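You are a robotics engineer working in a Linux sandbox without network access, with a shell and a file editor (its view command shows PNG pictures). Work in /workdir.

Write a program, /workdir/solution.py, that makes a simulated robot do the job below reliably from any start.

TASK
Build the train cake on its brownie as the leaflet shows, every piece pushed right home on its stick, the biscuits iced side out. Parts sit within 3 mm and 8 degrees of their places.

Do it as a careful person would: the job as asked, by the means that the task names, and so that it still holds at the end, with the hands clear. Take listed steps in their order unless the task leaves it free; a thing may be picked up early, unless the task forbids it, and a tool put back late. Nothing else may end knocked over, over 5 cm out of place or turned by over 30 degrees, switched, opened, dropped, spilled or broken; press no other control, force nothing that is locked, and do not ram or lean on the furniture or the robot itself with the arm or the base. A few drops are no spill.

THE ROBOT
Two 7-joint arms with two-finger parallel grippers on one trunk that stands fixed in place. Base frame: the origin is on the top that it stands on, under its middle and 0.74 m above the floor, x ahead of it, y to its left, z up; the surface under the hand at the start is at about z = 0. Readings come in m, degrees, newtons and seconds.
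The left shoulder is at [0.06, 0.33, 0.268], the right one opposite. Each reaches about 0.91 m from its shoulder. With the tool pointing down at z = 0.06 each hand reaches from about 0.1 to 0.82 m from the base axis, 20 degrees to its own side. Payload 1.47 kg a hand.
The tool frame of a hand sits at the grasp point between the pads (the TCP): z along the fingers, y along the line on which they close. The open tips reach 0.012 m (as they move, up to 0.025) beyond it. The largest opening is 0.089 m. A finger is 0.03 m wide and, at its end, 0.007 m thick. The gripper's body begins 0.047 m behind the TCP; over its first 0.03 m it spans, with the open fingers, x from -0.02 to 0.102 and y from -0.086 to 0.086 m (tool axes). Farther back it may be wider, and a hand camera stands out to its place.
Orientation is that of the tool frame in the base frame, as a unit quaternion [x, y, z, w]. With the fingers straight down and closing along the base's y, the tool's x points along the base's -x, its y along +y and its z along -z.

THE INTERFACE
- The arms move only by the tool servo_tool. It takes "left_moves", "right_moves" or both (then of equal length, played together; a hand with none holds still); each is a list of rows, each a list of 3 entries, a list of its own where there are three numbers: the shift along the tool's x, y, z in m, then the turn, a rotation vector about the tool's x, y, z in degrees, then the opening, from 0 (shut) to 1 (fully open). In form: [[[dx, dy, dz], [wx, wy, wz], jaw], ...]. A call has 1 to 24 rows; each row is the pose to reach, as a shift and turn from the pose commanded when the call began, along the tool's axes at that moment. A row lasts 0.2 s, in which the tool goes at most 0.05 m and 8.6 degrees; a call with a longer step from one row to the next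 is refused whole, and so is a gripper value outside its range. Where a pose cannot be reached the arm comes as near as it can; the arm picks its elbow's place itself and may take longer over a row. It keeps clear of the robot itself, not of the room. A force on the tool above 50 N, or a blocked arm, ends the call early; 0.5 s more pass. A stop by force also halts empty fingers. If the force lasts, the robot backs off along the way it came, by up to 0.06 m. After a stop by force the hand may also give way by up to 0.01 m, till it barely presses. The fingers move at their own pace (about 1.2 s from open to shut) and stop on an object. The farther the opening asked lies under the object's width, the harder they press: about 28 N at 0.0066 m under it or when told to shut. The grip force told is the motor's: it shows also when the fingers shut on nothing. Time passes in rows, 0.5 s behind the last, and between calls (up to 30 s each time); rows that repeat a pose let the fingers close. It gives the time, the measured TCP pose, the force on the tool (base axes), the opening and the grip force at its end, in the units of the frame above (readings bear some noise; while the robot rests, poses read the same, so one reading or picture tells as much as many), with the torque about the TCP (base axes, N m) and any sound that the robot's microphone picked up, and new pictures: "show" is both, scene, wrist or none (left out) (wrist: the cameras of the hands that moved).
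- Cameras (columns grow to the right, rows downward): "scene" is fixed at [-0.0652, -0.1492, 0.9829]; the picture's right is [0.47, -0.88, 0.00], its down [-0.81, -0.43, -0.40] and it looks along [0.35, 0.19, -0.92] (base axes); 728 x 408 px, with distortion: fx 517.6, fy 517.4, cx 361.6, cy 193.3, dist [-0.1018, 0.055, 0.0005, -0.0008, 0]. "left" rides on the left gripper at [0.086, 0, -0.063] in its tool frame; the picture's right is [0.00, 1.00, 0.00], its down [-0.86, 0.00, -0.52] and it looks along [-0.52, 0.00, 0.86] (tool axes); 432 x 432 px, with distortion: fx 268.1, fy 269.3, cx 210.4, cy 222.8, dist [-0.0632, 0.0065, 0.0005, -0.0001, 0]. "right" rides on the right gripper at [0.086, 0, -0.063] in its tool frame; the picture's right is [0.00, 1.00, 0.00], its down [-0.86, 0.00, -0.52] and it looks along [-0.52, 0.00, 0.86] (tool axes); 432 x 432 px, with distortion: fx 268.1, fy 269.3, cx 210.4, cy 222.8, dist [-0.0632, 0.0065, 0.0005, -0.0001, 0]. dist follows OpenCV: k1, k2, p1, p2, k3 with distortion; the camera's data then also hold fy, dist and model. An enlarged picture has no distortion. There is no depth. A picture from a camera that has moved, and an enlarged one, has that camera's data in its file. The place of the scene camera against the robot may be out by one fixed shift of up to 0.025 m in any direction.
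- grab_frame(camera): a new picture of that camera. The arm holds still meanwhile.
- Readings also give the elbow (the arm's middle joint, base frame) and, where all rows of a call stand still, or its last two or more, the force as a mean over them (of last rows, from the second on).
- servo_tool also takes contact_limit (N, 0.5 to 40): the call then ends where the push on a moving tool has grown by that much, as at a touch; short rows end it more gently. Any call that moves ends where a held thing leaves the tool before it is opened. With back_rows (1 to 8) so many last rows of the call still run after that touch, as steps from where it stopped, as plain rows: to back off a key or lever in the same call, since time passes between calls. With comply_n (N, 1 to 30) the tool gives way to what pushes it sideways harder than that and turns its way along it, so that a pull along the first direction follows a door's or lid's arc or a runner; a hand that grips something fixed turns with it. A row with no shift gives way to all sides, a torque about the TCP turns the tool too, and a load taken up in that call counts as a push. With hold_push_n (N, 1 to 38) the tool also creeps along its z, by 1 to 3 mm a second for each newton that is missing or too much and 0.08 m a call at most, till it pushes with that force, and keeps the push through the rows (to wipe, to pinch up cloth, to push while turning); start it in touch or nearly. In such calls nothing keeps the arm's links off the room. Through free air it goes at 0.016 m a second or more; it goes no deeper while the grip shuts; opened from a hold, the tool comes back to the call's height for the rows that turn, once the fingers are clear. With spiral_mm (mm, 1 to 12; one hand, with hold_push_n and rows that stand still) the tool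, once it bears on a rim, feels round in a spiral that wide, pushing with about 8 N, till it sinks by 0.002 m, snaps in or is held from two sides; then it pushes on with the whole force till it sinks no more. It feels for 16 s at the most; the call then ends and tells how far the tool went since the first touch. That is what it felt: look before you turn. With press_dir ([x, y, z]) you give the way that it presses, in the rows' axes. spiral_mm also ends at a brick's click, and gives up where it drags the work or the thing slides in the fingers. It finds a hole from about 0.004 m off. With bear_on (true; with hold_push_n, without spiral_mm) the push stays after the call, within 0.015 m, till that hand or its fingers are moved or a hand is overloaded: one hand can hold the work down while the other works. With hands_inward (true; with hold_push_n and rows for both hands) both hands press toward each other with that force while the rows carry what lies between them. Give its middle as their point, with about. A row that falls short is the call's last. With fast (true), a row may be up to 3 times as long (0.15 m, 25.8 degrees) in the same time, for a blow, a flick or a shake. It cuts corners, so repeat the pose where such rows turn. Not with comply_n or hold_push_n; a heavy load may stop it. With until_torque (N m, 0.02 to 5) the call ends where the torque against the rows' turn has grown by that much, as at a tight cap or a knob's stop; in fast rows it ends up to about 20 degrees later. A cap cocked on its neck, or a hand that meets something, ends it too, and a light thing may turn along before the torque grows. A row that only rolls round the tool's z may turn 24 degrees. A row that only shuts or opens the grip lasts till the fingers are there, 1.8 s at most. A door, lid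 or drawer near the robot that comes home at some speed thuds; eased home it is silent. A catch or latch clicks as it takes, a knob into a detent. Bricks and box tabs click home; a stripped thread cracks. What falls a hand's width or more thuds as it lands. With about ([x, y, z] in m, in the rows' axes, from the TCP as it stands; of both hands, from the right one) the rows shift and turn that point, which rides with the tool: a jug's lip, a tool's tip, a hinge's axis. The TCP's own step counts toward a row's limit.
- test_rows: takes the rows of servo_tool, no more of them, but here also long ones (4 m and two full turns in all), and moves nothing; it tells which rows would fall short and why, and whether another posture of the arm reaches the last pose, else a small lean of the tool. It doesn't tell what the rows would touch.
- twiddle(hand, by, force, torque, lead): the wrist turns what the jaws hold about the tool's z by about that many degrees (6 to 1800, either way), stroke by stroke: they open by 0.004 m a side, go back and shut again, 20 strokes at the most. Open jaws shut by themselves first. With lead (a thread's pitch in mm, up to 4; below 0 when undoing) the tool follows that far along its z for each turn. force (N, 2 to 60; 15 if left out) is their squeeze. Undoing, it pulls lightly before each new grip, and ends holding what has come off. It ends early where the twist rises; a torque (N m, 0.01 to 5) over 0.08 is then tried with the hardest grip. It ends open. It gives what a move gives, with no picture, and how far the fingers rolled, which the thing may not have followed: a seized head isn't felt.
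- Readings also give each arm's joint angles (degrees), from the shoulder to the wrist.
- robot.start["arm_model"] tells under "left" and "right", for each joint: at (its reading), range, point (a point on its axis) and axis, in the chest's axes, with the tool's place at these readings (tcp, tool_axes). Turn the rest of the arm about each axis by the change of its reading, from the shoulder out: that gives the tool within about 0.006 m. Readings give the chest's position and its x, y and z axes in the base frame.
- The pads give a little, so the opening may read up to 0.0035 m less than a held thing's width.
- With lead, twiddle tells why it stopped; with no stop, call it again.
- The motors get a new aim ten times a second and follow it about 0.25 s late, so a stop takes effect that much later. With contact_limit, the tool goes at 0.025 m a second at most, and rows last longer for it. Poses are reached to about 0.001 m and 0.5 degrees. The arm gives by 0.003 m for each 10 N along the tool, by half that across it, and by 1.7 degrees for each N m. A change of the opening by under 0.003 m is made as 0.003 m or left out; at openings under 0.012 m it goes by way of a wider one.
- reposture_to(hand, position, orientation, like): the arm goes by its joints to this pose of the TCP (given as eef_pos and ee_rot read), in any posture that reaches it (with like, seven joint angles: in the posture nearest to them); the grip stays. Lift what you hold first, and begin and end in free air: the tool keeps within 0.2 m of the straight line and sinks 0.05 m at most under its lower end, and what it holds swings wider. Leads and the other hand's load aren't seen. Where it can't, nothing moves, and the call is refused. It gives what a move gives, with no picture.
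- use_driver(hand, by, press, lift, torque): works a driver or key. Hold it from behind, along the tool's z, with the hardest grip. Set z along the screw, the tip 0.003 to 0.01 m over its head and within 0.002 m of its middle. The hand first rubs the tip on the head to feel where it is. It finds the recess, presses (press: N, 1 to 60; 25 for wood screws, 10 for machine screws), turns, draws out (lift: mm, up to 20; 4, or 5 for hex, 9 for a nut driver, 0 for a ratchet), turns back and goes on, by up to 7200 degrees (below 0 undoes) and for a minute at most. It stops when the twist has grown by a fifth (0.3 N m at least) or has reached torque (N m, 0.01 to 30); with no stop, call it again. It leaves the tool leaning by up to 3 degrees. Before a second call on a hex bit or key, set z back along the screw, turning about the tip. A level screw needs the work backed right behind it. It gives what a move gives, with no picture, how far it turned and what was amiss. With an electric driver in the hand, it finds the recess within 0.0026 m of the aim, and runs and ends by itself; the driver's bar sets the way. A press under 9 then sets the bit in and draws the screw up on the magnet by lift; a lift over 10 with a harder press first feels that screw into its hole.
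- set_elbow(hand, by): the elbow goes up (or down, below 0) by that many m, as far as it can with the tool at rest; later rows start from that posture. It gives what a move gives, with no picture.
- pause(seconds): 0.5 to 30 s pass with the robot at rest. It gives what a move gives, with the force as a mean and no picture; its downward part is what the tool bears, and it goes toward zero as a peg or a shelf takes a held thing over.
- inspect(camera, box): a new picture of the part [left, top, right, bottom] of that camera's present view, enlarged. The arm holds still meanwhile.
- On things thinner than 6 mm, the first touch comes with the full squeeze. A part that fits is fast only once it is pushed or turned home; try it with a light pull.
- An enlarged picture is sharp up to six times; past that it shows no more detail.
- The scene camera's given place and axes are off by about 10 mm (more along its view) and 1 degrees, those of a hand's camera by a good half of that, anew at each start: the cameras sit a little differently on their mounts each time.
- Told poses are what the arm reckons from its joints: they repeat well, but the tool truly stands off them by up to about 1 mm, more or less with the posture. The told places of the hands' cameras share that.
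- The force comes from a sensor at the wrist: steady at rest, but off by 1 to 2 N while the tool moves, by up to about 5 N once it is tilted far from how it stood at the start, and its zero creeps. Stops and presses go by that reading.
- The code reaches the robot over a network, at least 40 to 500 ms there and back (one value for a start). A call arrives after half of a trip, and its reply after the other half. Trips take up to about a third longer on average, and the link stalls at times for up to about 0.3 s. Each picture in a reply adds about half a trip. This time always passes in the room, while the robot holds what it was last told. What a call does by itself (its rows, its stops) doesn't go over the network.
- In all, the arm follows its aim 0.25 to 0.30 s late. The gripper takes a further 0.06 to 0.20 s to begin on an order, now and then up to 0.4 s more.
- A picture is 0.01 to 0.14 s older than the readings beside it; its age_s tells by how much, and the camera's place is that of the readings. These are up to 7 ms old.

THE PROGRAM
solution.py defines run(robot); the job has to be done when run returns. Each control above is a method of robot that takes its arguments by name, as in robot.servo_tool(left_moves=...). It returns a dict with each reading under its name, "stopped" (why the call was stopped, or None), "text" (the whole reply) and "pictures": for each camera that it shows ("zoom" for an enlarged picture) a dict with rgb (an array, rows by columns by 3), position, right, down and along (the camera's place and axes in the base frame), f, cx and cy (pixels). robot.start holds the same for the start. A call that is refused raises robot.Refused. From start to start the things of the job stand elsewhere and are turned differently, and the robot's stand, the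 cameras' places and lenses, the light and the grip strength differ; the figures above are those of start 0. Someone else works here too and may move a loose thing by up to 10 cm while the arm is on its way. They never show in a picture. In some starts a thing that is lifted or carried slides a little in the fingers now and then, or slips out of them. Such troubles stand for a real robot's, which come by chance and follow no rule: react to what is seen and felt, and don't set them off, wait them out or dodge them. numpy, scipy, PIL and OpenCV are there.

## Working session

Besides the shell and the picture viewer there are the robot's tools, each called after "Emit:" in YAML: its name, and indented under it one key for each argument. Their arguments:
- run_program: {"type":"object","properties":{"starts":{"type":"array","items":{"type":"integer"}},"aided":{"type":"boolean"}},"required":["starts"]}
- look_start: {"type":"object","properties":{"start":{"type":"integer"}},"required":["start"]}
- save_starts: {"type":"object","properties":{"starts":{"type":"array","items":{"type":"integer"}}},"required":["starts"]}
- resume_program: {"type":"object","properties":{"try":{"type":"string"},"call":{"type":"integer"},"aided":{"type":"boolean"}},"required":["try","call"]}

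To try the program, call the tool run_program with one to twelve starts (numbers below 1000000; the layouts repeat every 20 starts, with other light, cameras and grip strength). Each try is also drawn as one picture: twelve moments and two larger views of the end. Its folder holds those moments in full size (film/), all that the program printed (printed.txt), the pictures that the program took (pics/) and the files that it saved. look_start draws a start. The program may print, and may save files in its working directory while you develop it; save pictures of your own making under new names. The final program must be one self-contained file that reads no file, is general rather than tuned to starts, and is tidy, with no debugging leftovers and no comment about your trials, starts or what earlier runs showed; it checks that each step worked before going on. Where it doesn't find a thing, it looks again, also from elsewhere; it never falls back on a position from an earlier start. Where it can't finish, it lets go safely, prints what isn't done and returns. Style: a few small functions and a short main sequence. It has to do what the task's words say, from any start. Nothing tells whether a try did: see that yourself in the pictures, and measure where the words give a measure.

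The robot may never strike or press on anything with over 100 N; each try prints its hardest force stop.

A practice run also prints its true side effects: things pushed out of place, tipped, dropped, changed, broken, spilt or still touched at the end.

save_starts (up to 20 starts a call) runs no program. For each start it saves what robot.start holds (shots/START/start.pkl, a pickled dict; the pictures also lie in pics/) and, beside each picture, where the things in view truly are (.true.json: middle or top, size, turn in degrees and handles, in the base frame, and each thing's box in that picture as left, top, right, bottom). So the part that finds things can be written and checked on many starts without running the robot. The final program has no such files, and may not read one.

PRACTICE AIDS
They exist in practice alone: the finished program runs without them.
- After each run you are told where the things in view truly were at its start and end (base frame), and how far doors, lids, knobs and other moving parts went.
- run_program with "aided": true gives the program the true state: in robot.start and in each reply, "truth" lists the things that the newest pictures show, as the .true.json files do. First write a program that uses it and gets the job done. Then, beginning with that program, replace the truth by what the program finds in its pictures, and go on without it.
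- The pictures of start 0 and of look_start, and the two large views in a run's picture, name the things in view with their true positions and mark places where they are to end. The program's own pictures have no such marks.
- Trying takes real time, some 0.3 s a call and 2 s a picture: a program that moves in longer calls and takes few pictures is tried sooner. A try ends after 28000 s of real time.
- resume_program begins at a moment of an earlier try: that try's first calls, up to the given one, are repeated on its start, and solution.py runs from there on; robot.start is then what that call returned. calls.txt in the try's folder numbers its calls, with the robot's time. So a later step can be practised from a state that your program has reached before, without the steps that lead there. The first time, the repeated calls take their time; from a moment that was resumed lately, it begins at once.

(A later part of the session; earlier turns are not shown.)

```bash
cd /workdir; ls; wc -l src/*.py debug.py; cat build.sh; diff -rq src v/src_050; ./build.sh; wc -l solution.py
```

```text
__pycache__
build.sh
ch.pkl
ch2.pkl
debug.py
dev.py
dev_collect.py
dg.py
ed.py
eyes.pkl
fc.py
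geo.py
gr.py
ih.py
ih2.py
ihall.py
ihl.py
lib0.py
lib1.py
lib2.py
m.py
m2.py
m3.py
m4.py
m5.py
measure.py
mont.py
parts0.py
pics
rp.py
runs
shots
sl.py
solution.py
src
st.py
start0
t1.py
t10.py
t11.py
t12.py
t13.py
t14.py
t15.py
t16.py
t17.py
t18.py
t19.py
t2.py
t20.py
t21.py
t22.py
t23.py
t24.py
t25.py
t26.py
t27.py
t28.py
t29.py
t3.py
t30.py
t31.py
t32.py
t33.py
t34.py
t35.py
t36.py
t37.py
t38.py
t39.py
t3s.py
t4.py
t40.py
t41.py
t42.py
t43.py
t44.py
t45.py
t46.py
t47.py
t5.py
t6.py
t7.py
t8.py
t9.py
v
x1.py
x2.py
x20.py
x3.py
x4.py
x5.py
x6.py
x_drop.py
x_funnel.py
x_g2.py
x_g3.py
x_grip.py
x_stuck.py
xbuild.sh
xlib.py
  169 src/a_geometry.py
  299 src/b_things.py
  313 src/c_vision.py
  181 src/d_arm.py
  227 src/e_scene.py
  165 src/f_plan.py
  432 src/g_job.py
   53 debug.py
 1839 total
#!/bin/bash
cd /workdir; cat src/*.py debug.py $1 > solution.py; python -c "import ast;ast.parse(open('solution.py').read())"
Files src/b_things.py and v/src_050/b_things.py differ
Files src/c_vision.py and v/src_050/c_vision.py differ
Files src/d_arm.py and v/src_050/d_arm.py differ
Files src/e_scene.py and v/src_050/e_scene.py differ
Files src/f_plan.py and v/src_050/f_plan.py differ
1839 solution.py
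```

```bash
cd /workdir; diff -ru v/src_050 src | head -300
```

```text
diff -ru v/src_050/b_things.py src/b_things.py
--- v/src_050/b_things.py	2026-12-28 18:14:58.991520559 +0000
+++ src/b_things.py	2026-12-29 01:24:22.030090817 +0000
@@ -110,9 +110,16 @@
     return s
 
 
-def leaflet_shape():
+def leaflet_shape(thickness):
     s = plan_view_shape()
-    s.box([0, -210, -3], [305, 210, 0], 'white')
+    s.box([0, -210, -thickness], [305, 210, 0], 'white')
+    return s
+
+
+def wall_shape():
+    """The raised edge of the table behind the leaflet."""
+    s = Shape(200)
+    s.box([0, -700, 0], [100, 700, 270], 'dark')
     return s
 
 
@@ -228,12 +235,12 @@
     """A sort of thing: its shape and telling paint, the ways it may rest, as (turn, height in mm), and be held.
 
     flip turns it into a pose that looks much the same; twin, into one that is just as good. A thing with a front
-    differs from its flip on that face alone. A soft thing is squeezed by few mm, and by more only if the grip
+    differs from its flip on that face alone, which may bear icing. A soft thing is squeezed by few mm, and by more only if the grip
     stays under the least force (N) that carries it.
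     """
 
-    def __init__(self, name, shape, paint, rests, holds=(), flip=None, twin=None, front=None, squeeze=None, least=0):
-        self.name, self.shape, self.paint, self.grasps, self.front = name, shape, paint, holds, front
+    def __init__(self, name, shape, paint, rests, holds=(), flip=None, twin=None, front=None, icing=None, squeeze=None, least=0):
+        self.name, self.shape, self.paint, self.grasps, self.front, self.icing = name, shape, paint, holds, front, icing
         self.squeeze, self.soft, self.least = squeeze or 4.5, squeeze is not None, least
         self.rests = [shift(0, 0, height) @ T for T, height in rests]
         self.flips, self.twins = [[LEVEL] + [T] * (T is not None) for T in (flip, twin)]
@@ -257,7 +264,8 @@
     rests = [(turn(EY, 90), holder), (LEVEL, half + 4), (UPENDED, half + 4), (turn(EY, 90), radius + 4)]
     holds = grasps([0, 0, 0], EY, EX, 2 * radius - 1.4, range(-75, 76, 15), (0, 7, -7, 9.5, -9.5, 12, -12), (11, 7, 4))
     holds += grasps([0, 0, 0], EY, EX, 2 * radius - 1.4, (30, 45, -30, -45), (12.8, -12.8), [2.2], 2)
-    sides = dict(flip=UPENDED, front=EZ) if icing else dict(twin=UPENDED)
+    holds += grasps([0, 0, 0], EY, EX, 2 * radius - 1.4, (90, -90), [0], [2.5], 2)
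+    sides = dict(flip=UPENDED, front=EZ, icing=icing) if icing else dict(twin=UPENDED)
     return Kind(name, disc_shape(radius, half, paint, icing), paint, rests, holds, **sides)
 
 
diff -ru v/src_050/c_vision.py src/c_vision.py
--- v/src_050/c_vision.py	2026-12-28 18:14:58.991445359 +0000
+++ src/c_vision.py	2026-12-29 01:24:22.034653730 +0000
@@ -219,8 +219,8 @@
 
 
 def seeds(kind, rest, views, others, middle, span):
-    """The places, within span of the middle, where the views agree best on the kind's paint."""
-    centre = apply(rest, kind.heart)
+    """The places, within span of the middle, where the views agree best on the paint that the kind shows from above."""
+    centre, paint = apply(rest, kind.heart), kind.icing if kind.icing and rest[2, 2] > 0.99 else kind.paint
     step = kind.shape.radius / 6
     x, y = np.meshgrid(*[np.arange(m - s, m + s, step) for m, s in zip(middle, span)])
     points = np.c_[x.ravel(), y.ravel(), np.full(x.size, centre[2])]
@@ -228,7 +228,7 @@
     for view in views:
         uv = view.project(points.reshape(x.shape + (3,)))
         shown = view.shows(points, [])
-        painted, seen = painted + shown * view.painted(kind.paint, uv).ravel(), seen + shown
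+        painted, seen = painted + shown * view.painted(paint, uv).ravel(), seen + shown
     share = painted / (seen + 0.7)
     for thing in others:
         share[share > 0.1] *= thing.distance(points[share > 0.1]) > 3 * MM
diff -ru v/src_050/d_arm.py src/d_arm.py
--- v/src_050/d_arm.py	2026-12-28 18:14:58.991422579 +0000
+++ src/d_arm.py	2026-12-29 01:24:22.036703062 +0000
@@ -143,7 +143,7 @@
             elif stopped or not poses:
                 break
         if stopped:
-            self.refused += [way[-1]] * ('fell short' in stopped)
+            self.refused += [way[-1]] * any(word in stopped for word in ('fell short', 'passed its limit', 'blocked'))
             raise Trouble(stopped)
 
     def set_jaw(self, opening):
diff -ru v/src_050/e_scene.py src/e_scene.py
--- v/src_050/e_scene.py	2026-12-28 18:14:58.991467149 +0000
+++ src/e_scene.py	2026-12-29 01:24:22.039482594 +0000
@@ -24,7 +24,8 @@
 
     def __init__(self, robot):
         self.arms = [Arm(robot, 'left'), Arm(robot, 'right')]
-        self.fixed, self.loose, self.train = [Thing(stand_shape(), LEVEL)], [], []
+        self.wall = Thing(wall_shape(), shift(645, 0, 0))
+        self.fixed, self.loose, self.train = [Thing(stand_shape(), LEVEL), self.wall], [], []
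 
     def others(self, *but):
         but += tuple(arm.load for arm in self.arms)
@@ -144,8 +145,9 @@
             views += [self.glance(self.arms[1], [0.48, y, 0.05], -20, -45, 0.4) for y in (0, -0.2)]
             leaflet, merit = search(LEAFLET, views, self.others())
         if merit > 0.33:
-            sheet = Thing(leaflet_shape(), leaflet.T)
-            self.fixed.append(fit(sheet, views, self.others(), (10, 10, 2, 1, 1, 5), (12, 8, 5, 3, 2, 1))[0])
+            sheet, _ = fit(Thing(leaflet_shape(3), leaflet.T), views, self.train, (10, 10, 2, 1, 1, 5), (12, 8, 5, 3, 2, 1))
+            self.fixed.append(Thing(leaflet_shape(40), sheet.T))
+            self.wall.T = pose([sheet.T[0, 3] + 0.21, 0, 0])
         note('leaflet', merit, leaflet)
         swept = False
         for kind in sorted(kinds, key=PLAINEST_FIRST.index):
diff -ru v/src_050/f_plan.py src/f_plan.py
--- v/src_050/f_plan.py	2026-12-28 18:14:58.991484079 +0000
+++ src/f_plan.py	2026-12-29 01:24:22.044359767 +0000
@@ -85,7 +85,9 @@
 
 
 def taking(scene, piece):
-    return Stop(scene, piece, piece.kind.alike(piece.T), 11, 0)
+    """The piece where it lies. If it seems to be sunk a little into the ground, it is set on top."""
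+    sunk = -clearance([LEVEL], (piece.points, np.zeros(len(piece.points))), scene.others(piece), 0, -3 * MM)
+    return Stop(scene, piece, piece.kind.alike(lifted(piece.T, sunk * (sunk < 3 * MM))), 11, 0)
 
 
 def seating(scene, piece, step, short=0):
```

```bash
cd /workdir; cat src/a_geometry.py src/b_things.py
```

```text
"""Builds the train cake: finds each piece with the hand cameras, pushes it home on its stick and checks it."""
import collections
import contextlib
import functools
import itertools

import cv2
import numpy as np
from scipy.spatial.transform import Rotation

MM = 0.001
FULL_OPENING = 0.0888
CAMERA = np.array([0.086, 0, -0.063])  # in the tool's frame
EX, EY, EZ = np.eye(3)


# ---------------------------------------------------------------- poses and solids

def unit(v):
    return v / np.maximum(np.linalg.norm(v, axis=-1, keepdims=True), 1e-12)


def across(axis):
    """Two unit vectors square to an axis and to each other."""
    u = unit(np.cross(axis, EZ if abs(axis[2]) < 0.9 else EX))
    return u, np.cross(axis, u)


def pose(position, axes=np.eye(3)):
    T = np.eye(4)
    T[:3, :3], T[:3, 3] = axes, position
    return T


def shift(*mm):
    return pose(np.ravel(mm) * MM)


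def turn(axis, degrees):
    return pose(0, Rotation.from_rotvec(axis * np.radians(degrees)).as_matrix())


def lifted(T, height):
    return pose(EZ * height) @ T


def upright(T):
    """The pose set flat on the table."""
    return pose(T[:3, 3] * [1, 1, 0]) @ turn(EZ, np.degrees(np.arctan2(T[1, 0], T[0, 0])))


def apply(T, points):
    return points @ T[:3, :3].T + T[:3, 3]


def rotvec(axes):
    return Rotation.from_matrix(axes).as_rotvec()


def apart(A, B):
    """How far two poses lie apart, in m and degrees."""
    cosine = (np.trace(A[:3, :3].T @ B[:3, :3]) - 1) / 2
    return np.linalg.norm(A[:3, 3] - B[:3, 3]), np.degrees(np.arccos(np.clip(cosine, -1, 1)))


def within(A, B, mm, degrees):
    return all(np.less(apart(A, B), (mm * MM, degrees)))


def spaced(length, step):
    """Fractions that spread points evenly along a length."""
    n = max(2, round(length / step))
    return (np.arange(n)[:, None] + 0.5) / n


inv = np.linalg.inv


class Shape:
    """Painted boxes and cones, given in mm, with points along their edges. A smooth shape shows its outline only."""

    def __init__(self, step, smooth=False):
        self.step, self.smooth, self.boxes, self.cones, self.edges = step * MM, smooth, [], [], []
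        self.low, self.high = np.full(3, np.inf), np.full(3, -np.inf)

    def grow(self, low, high):
        self.low, self.high = np.minimum(self.low, low), np.maximum(self.high, high)
        self.centre, self.radius = (self.low + self.high) / 2, np.linalg.norm(self.high - self.low) / 2

    def box(self, a, b, paint):
        low, high = np.minimum(a, b) * MM, np.maximum(a, b) * MM
        self.boxes.append((low, high, paint))
        self.grow(low, high)
        size = high - low
        for axis in np.flatnonzero(size > 2.1 * MM):
            ends = [{0} if i == axis else {0, 1} if size[i] > 1.2 * MM else {0.5} for i in range(3)]
            t = spaced(size[axis], self.step)
            for corner in itertools.product(*ends):
                self.edges.append((low + (corner + t * np.eye(3)[axis]) * size, np.eye(3)[axis] + 0 * t))

    def lathe(self, origin, axis, profile, paint, rims=()):
        """A body of revolution from (height, radius) pairs; rims are the pairs that show as an edge."""
        origin, profile = np.array(origin) * MM, np.array(profile) * MM
        for (h0, r0), (h1, r1) in zip(profile, profile[1:]):
            self.cones.append((origin + h0 * axis, axis, h1 - h0, r0, r1, paint))
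        for h, r in profile:
            self.grow(origin + h * axis - r * (1 - abs(axis)), origin + h * axis + r * (1 - abs(axis)))
        u, v = across(axis)
        for h, r in profile[list(rims)]:
            t = 2 * np.pi * spaced(max(2 * np.pi * r, 10 * self.step), self.step)
            self.edges.append((origin + h * axis + r * (np.cos(t) * u + np.sin(t) * v), np.cos(t) * v - np.sin(t) * u))

    def outline(self, eye):
        """Points and directions of all edges and of the cones' silhouettes, as seen from eye."""
        edges = list(self.edges)
        for origin, axis, length, r0, r1, _ in self.cones:
            height = (eye - origin) @ axis
            out = eye - origin - height * axis
            c = (r0 + (r1 - r0) * height / length) / max(np.linalg.norm(out), 1e-9)
            if length > 1.4 * MM and abs(c) < 0.98:
                t = spaced(length, self.step)
                for sign in (1, -1):
                    side = c * unit(out) + sign * np.sqrt(1 - c * c) * np.cross(axis, unit(out))
                    run = length * axis + (r1 - r0) * side
                    edges.append((origin + r0 * side + t * run, unit(run) + 0 * t))
        return [np.concatenate(part) for part in zip(*edges)]

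    def cast(self, eye, rays):
        """For each ray from eye: how many of its lengths away it first meets the shape, and the paint there."""
        depth, paints = np.full(len(rays), np.inf), np.full(len(rays), '', 'U8')

        def meet(t, hit, paint):
            hit = hit & (t > 0) & (t < depth)
            depth[hit], paints[hit] = t[hit], paint

        with np.errstate(all='ignore'):
            for low, high, paint in self.boxes:
                a, b = (low - eye)[:, None] / rays.T, (high - eye)[:, None] / rays.T
                near, far = np.minimum(a, b), np.maximum(a, b)
                near = np.maximum(np.maximum(near[0], near[1]), near[2])
                meet(near, (near < far[0]) & (near < far[1]) & (near < far[2]), paint)
            squared = (rays * rays).sum(1)
            for origin, axis, length, r0, r1, paint in self.cones:
                eye_h, ray_h, slope = (eye - origin) @ axis, rays @ axis, (r1 - r0) / length
                out, eye_r = eye - origin - eye_h * axis, r0 + slope * eye_h
                a, b, c = squared - ray_h ** 2, rays @ out, out @ out
                A, B = a - (slope * ray_h) ** 2, b - eye_r * slope * ray_h
                t = (-B - np.sqrt(B * B - A * (c - eye_r ** 2))) / A
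                meet(t, abs(eye_h + t * ray_h - length / 2) <= length / 2, paint)
                for h, r in ((0, r0), (length, r1)):
                    t = (h - eye_h) / ray_h
                    meet(t, (a * t + 2 * b) * t + c <= r * r, paint)
        return depth, paints

    def distance(self, points):
        """How far points lie outside the shape (below 0: inside). Mere markings are left out."""
        def outside(*beyond):
            return np.sqrt(sum(np.maximum(b, 0) ** 2 for b in beyond)) + np.minimum(np.maximum.reduce(beyond), 0)

        found = [outside(*(abs(points - (low + high) / 2) - (high - low) / 2).T)
                 for low, high, _ in self.boxes if min(high - low) > 1.1 * MM]
        for origin, axis, length, r0, r1, _ in self.cones:
            if length > 1.1 * MM:
                h = (points - origin) @ axis
                r = np.sqrt(np.maximum(((points - origin) ** 2).sum(1) - h * h, 0))
                found.append(outside(abs(h - length / 2) - length / 2, r - np.interp(h, (0, length), (r0, r1))))
        return np.minimum.reduce(found)


# ---------------------------------------------------------------- what the things look like

def add_stick(shape, foot, axis, length, paint='white'):
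    shape.lathe(foot, axis, [(0, 3), (length - 4.2, 3), (length, 1.2)], paint, [2])


def add_spot(shape, middle, axis, radius, paint='dark', height=0.05):
    shape.lathe(middle, axis, [(0, radius), (height, radius)], paint, [1])


def chassis_shape():
    """The brownie on its blue track; x points to the train's front, the origin lies on the table."""
    s = Shape(3)
    s.box([-119.2, -74.5, 0], [119.2, 74.5, 12], 'blue')
    for x in range(-105, 106, 30):
        s.box([x - 5, -66, 11.8], [x + 5, 66, 12.4], 'tan')
    s.box([-92.7, -32.9, 25], [84.6, 32.9, 55.6], 'brown')
    for side in (1, -1):
        for x, z in ((47, 36.4), (-57, 42.4)):
            s.lathe([x, side * 32.9, z], side * EY, [(0, 6.8), (4.8, 6.8)], 'white', [0, 1])
            add_stick(s, [x, side * 37.7, z], side * EY, 16.3)
        add_stick(s, [84.6, side * 21, 38.1], EX, 19.4)
        add_stick(s, [-60, side * 16, 55.6], EZ, 81.4)
        add_stick(s, [25 + side * 27, 0, 55.6], EZ, 22.4)
    return s


def disc_shape(radius, half, paint, icing=None):
    """A biscuit or ring sweet; z points out of the iced side."""
    s = Shape(2)
    profile = [(-half, radius - 1.2), (1.2 - half, radius), (half - 1.2, radius), (half, radius - 1.2)]
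    s.lathe([0, 0, 0], EZ, profile, paint, range(4))
    add_spot(s, [0, 0, -half], -EZ, 4.2, 'hole')
    if icing:
        add_spot(s, [0, 0, half], EZ, radius - (3.5 if icing == 'red' else 3), icing, 0.7)
        add_spot(s, [0, 0, half + 0.7], EZ, 4.55, 'hole')
    else:
        add_spot(s, [0, 0, half], EZ, 4.2, 'hole')
    return s


def boiler_shape():
    s = Shape(2.5)
    s.lathe([0, 0, 0], EX, [(-52, 27), (52, 27)], 'green', [0, 1])
    for x in (-46, 0, 46):
        s.lathe([x, 0, 0], EX, [(-2.1, 27.6), (2.1, 27.6)], 'yellow', [0, 1])
    for end in (1, -1):
        add_spot(s, [end * 52, 0, 0], end * EX, 22.4, 'tan', 0.3)
        add_spot(s, [end * 27, 0, 26.7], EZ, 3.35, height=0.35)
    add_stick(s, [52, 0, 2], EX, 16)
    return s


def cab_shape():
    s = Shape(2.5)
    s.box([-25.55, -27.75, 0], [25.55, 27.75, 67.6], 'red')
    for side in (1, -1):
        add_spot(s, [0, side * 16, 67.6], EZ, 3.7)
        for inset, proud, paint in ((0, 1, 'yellow'), (1.9, 1.05, 'glass')):
            s.box([side * 25.55, inset - 18.8, 39.5 + inset], [side * (25.55 + proud), 18.8 - inset, 62.6 - inset], paint)
            s.box([inset - 16.9, side * 27.75, 36 + inset], [16.9 - inset, side * (27.75 + proud), 59 - inset], paint)
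    return s


def roof_shape():
    s = Shape(2)
    s.box([-27.6, -34.7, 0], [27.6, 34.7, 9.2], 'brown')
    s.lathe([0, 0, 9.2], EZ, [(0, 6.4), (10.8, 6.4), (12.8, 4.9)], 'yellow', [0, 2])
    for side in (1, -1):
        add_spot(s, [0, side * 16, 9.2], EZ, 4)
        s.box([side * 21 - 1, -31, 9.2], [side * 21 + 1, 31, 10.2], 'white')
    return s


def gumdrop_shape():
    s = Shape(1.2, smooth=True)
    s.lathe([0, 0, 0], EZ, [(0, 11.5), (11, 11.5), (18, 8), (20.2, 1.4)], 'orange', range(4))
    add_stick(s, [0, 0, 0], -EZ, 20, 'pale')
    return s


def funnel_shape():
    s = Shape(1.5)
    s.lathe([0, 0, 0], EZ, [(0, 9), (18, 9), (34, 16)], 'wafer', [0])
    s.lathe([0, 0, 0], EZ, [(34, 16.1), (40.2, 16.1)], 'brown', [0, 1])
    s.cones.append((EZ * 40.2 * MM, EZ, 7 * MM, 12 * MM, 10 * MM, 'white'))
    add_stick(s, [0, 0, 0], -EZ, 20, 'pale')
    return s


def board_shape(side):
    """A cake board with its holders and its block; x points away from the robot."""
    s = Shape(4)
    s.box([-115, -125, 0], [115, 125, 8], 'white')
    for x, y in [(-80, -85 * side), (-80, 0)] + [(-5, -80)] * (side < 0):
        s.box([x - 11, y - 22, 8], [x + 11, y + 22, 16], 'tan')
        s.box([x - 9, y - 10, 16], [x + 9, y + 10, 25], 'tan')
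    s.box([-91, 80 * side - 11, 8], [-69, 80 * side + 11, 25], 'tan')
    s.box([59, 85 * side - 16, 8], [91, 85 * side + 16, 32], 'tan')
    add_spot(s, [75, 85 * side, 32], EZ, 3.4)
    return s


def plan_view_shape():
    """The leaflet's picture of the cake from above; x runs up the page from the middle of its foot."""
    s = Shape(3)
    s.box([14, -180, 0], [83, -70, 0.2], 'blue')
    s.box([35, -138, 0], [62, -88, 0.4], 'green')
    s.box([33, -166, 0], [64, -141, 0.4], 'brown')
    return s


def leaflet_shape(thickness):
    s = plan_view_shape()
    s.box([0, -210, -thickness], [305, 210, 0], 'white')
    return s


def wall_shape():
    """The raised edge of the table behind the leaflet."""
    s = Shape(200)
    s.box([0, -700, 0], [100, 700, 270], 'dark')
    return s


def stand_shape():
    """The robot's columns and its camera pole, with the room that it keeps round them."""
    s = Shape(50)
    s.box([-25, -31, 0], [78, 31, 108], 'dark')
    for x, y, radius, height in ((60, 330, 65, 300), (60, -330, 65, 300), (-25, 0, 35, 900)):
        s.lathe([x, y, 0], EZ, [(0, radius), (height, radius)], 'dark')
    return s


def finger_reach(opening):
    """How far (mm) the fingertips stand beyond the TCP; they swing on a parallelogram."""
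    return np.sqrt(58 ** 2 - (opening / 2 - 7) ** 2) - 33


def hand_boxes(opening):
    """The gripper in the tool frame (mm): two corners and the spacing of test points for each box."""
    half, tip = opening / 2, finger_reach(opening)
    finger = [([-15, half, tip - 9], [15, half + 7, tip], 3.5), ([-15, half, tip - 43], [15, half + 14, tip - 9], 5),
              ([-11, half, tip - 56], [11, half + 28, tip - 43], 8), ([-11, 0, -85], [11, min(half + 50, 87), tip - 56], 10)]
    mirrored = [(np.multiply(a, [1, -1, 1]), np.multiply(b, [1, -1, 1]), step) for a, b, step in finger]
    return finger + mirrored + [([-24, -52, -70], [32, 52, -45], 10), ([-45, -52, -150], [37, 52, -70], 18),
                                ([-57, -25, -120], [-30, 25, -80], 14), ([32, -18, -110], [112, 18, -46], 10),
                                ([-40, -40, -270], [40, 40, -150], 30), ([-60, -60, -320], [60, 60, -270], 40)]


def hand_shape(opening):
    s = Shape(50)
    for a, b, _ in hand_boxes(opening / MM)[:9]:
        s.box(a, b, 'dark')
    return s


@functools.lru_cache
def hand_points(opening):
    """Points all over the hand, and how far each must keep from a thing to stand for its patch."""
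    points, margins = [], []
    for a, b, step in hand_boxes(opening / MM):
        grid = np.stack(np.meshgrid(*[np.linspace(p, q, int(abs(p - q) / step) + 2) for p, q in zip(a, b)]), -1)
        skin = np.ones(grid.shape[:3], bool)
        skin[1:-1, 1:-1, 1:-1] = False
        points.append(grid[skin] * MM)
        margins.append(np.full(skin.sum(), 0.3 * step * MM))
    return np.concatenate(points), np.concatenate(margins)


class Thing:
    """A shape at a place. Its evidence tells how clearly it has been seen which way round it is."""

    def __init__(self, shape, T, kind=None):
        self.shape, self.T, self.kind, self.evidence = shape, T, kind, 0

    def at(self, T):
        return Thing(self.shape, T, self.kind)

    @property
    def centre(self):
        return apply(self.T, self.shape.centre)

    @property
    def heart(self):
        return apply(self.T, self.kind.heart)

    @property
    def points(self):
        return apply(self.T, self.shape.outline(EZ + EX)[0])

    def overlaps(self, others):
        return any(other.distance(self.heart[None])[0] < 3 * MM for other in others)

    def cast(self, eye, rays):
        back = inv(self.T)
        return self.shape.cast(apply(back, eye), rays @ back[:3, :3].T)

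    def distance(self, points):
        return self.shape.distance(apply(inv(self.T), points))


def grasps(middle, closing, approach, width, leans, offsets, depths, cost=0):
    """Ways to hold a thing at a point (mm): the tool's pose on it, its width there, and how awkward that is.

    The hand leans about the closing line; the point lies an offset beside the pads' middle, a depth from their tips.
    """
    axes = pose(np.array(middle) * MM, np.array([np.cross(closing, approach), closing, approach]).T)
    return [Grasp(axes @ turn(EY, lean) @ turn(EZ, side) @ shift(offset, 0, depth - finger_reach(width)), width * MM,
                  cost + (offset / 10) ** 4 + 0.7 * depths.index(depth))
            for lean, side, offset, depth in itertools.product(leans, (0, 180), offsets, depths)]


def steepness(T):
    """How much from above (up to 1) the hand's camera sees a piece, given the tool's pose on that."""
    return unit(apply(T, CAMERA))[2]


def showing_stick(holds):
    """Those grasps in which the hand's camera sees a piece's stick; the more from the side, the better."""
    slopes = [steepness(grasp.T) for grasp in holds]
    return [grasp._replace(cost=grasp.cost + 20 * max(0, slope - 0.45)) for grasp, slope in zip(holds, slopes) if slope < 0.8]


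def sparing(point, holds):
    """Those grasps in which the pads keep off a point (mm) of the thing."""
    places = [apply(inv(grasp.T), np.array(point) * MM) / MM for grasp in holds]
    return [grasp for grasp, (x, _, z) in zip(holds, places) if abs(x) > 15 or z > finger_reach(grasp.width / MM)]


Grasp = collections.namedtuple('Grasp', 'T width cost')


class Kind:
    """A sort of thing: its shape and telling paint, the ways it may rest, as (turn, height in mm), and be held.

    flip turns it into a pose that looks much the same; twin, into one that is just as good. A thing with a front
    differs from its flip on that face alone, which may bear icing. A soft thing is squeezed by few mm, and by more only if the grip
    stays under the least force (N) that carries it.
    """

    def __init__(self, name, shape, paint, rests, holds=(), flip=None, twin=None, front=None, icing=None, squeeze=None, least=0):
        self.name, self.shape, self.paint, self.grasps, self.front, self.icing = name, shape, paint, holds, front, icing
        self.squeeze, self.soft, self.least = squeeze or 4.5, squeeze is not None, least
        self.rests = [shift(0, 0, height) @ T for T, height in rests]
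        self.flips, self.twins = [[LEVEL] + [T] * (T is not None) for T in (flip, twin)]
        self.round = not shape.boxes and all(axis[2] for _, axis, *_ in shape.cones)
        self.pegged = self.round and self.soft
        self.heart = shape.centre + self.pegged * 10 * MM * EZ

    def alike(self, T, step=15):
        """All poses that are as good as T; round things are spun from where their y lies level."""
        level = np.degrees(np.arctan2(T[2, 1], T[2, 0]))
        spins = [turn(EZ, level + spin) for spin in range(0, 360, step)] if self.round else [LEVEL]
        return [T @ spin @ twin for spin in spins for twin in self.twins]


LEVEL, UPENDED, REVERSED, CROSSWISE = np.eye(4), turn(EX, 180), turn(EZ, 180), turn(EZ, 90)
OFFSETS = (0, 5, -5, 9, -9)
TURNING = 100  # the cost of a grasp that serves only to set a fallen piece up again


def disc_kind(name, radius, half, paint, icing, holder):
    rests = [(turn(EY, 90), holder), (LEVEL, half + 4), (UPENDED, half + 4), (turn(EY, 90), radius + 4)]
    holds = grasps([0, 0, 0], EY, EX, 2 * radius - 1.4, range(-75, 76, 15), (0, 7, -7, 9.5, -9.5, 12, -12), (11, 7, 4))
    holds += grasps([0, 0, 0], EY, EX, 2 * radius - 1.4, (30, 45, -30, -45), (12.8, -12.8), [2.2], 2)
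    holds += grasps([0, 0, 0], EY, EX, 2 * radius - 1.4, (90, -90), [0], [2.5], 2)
    sides = dict(flip=UPENDED, front=EZ, icing=icing) if icing else dict(twin=UPENDED)
    return Kind(name, disc_shape(radius, half, paint, icing), paint, rests, holds, **sides)


CHASSIS = Kind('brownie', chassis_shape(), 'blue', [(LEVEL, 0)], flip=REVERSED)
LEAFLET = Kind('leaflet', plan_view_shape(), 'blue', [(turn(EY, -60), 0)])
LARGE = disc_kind('large wheel', 27.9, 5, 'tan', 'red', 43)
SMALL = disc_kind('small wheel', 21.9, 5, 'tan', 'red', 37)
RING = disc_kind('ring sweet', 11, 6.5, 'pink', None, 35)
BISCUIT = disc_kind('chocolate biscuit', 24.85, 4.5, 'brown', 'yellow', 40)
BOILER = Kind('boiler', boiler_shape(), 'green', [(LEVEL, 30)], flip=REVERSED, front=EX, squeeze=6.8, least=1.9, holds=[
    grasp for x in (0, 12, -12, 24, -24) for roll in (0, 15, -15, 30, -30) for lean in range(-30, 31, 15)
    for grasp in grasps([x, 0, 0], turn(EX, roll)[:3, 1], -turn(EX, roll)[:3, 2], 54, [lean], [0], (19, 15, 11, 8),
                        (x / 7) ** 2 + abs(lean) / 2 + abs(roll) / 8)])
CAB = Kind('cab', cab_shape(), 'red', [(LEVEL, 6), (turn(EY, 90), 31), (UPENDED, 73)],
           grasps([0, 0, 67.6], EX, -EZ, 52, (0, 15, -15, 30, -30), (0, 8, -8), (22, 19, 13.5, 11))
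           + grasps([0, 0, 34], EX, -EZ, 52, range(-180, 180, 15), [0], (10, 5), TURNING)
           + grasps([0, 0, 34], EY, -EZ, 56.5, range(-180, 180, 15), [0], (10, 5), TURNING),
           flip=CROSSWISE, twin=REVERSED, squeeze=6.5, least=1.8)
ROOF = Kind('roof', roof_shape(), 'brown', [(LEVEL, 6)], flip=CROSSWISE, twin=REVERSED, holds=[
    grasp for closing, width in ((EY, 69.2), (EX, 55))
    for grasp in grasps([0, 0, 9.2], closing, -EZ, width, (0, 10, -10), (0, 9, -9), (6.5, 4.5))])
GUMDROP = Kind('gumdrop', gumdrop_shape(), 'orange', [(turn(EY, 93), 15), (LEVEL, 28), (UPENDED, 23)],
               showing_stick(grasps([0, 0, 7], EY, -EZ, 23, (0, 22, 34, *range(45, 151, 15)), OFFSETS, (8, 5, 3, 1.5))),
               flip=shift(0, 0, 18) @ UPENDED, squeeze=4)
FUNNEL = Kind('funnel', funnel_shape(), 'wafer', [(turn(EY, 78), 13), (turn(EY, 105), 28), (UPENDED, 44), (LEVEL, 32)],
              showing_stick(grasps([0, 0, 37], EY, -EZ, 31.5, range(0, 121, 15), OFFSETS, (10, 6))
                            + sparing([0, 0, 17], grasps([0, 0, 6], EY, -EZ, 18, range(60, 151, 15), OFFSETS, (7, 4), 3))),
              squeeze=2.5)
PLAINEST_FIRST = [BOILER, CAB, LARGE, ROOF, FUNNEL, BISCUIT, SMALL, GUMDROP, RING]
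```

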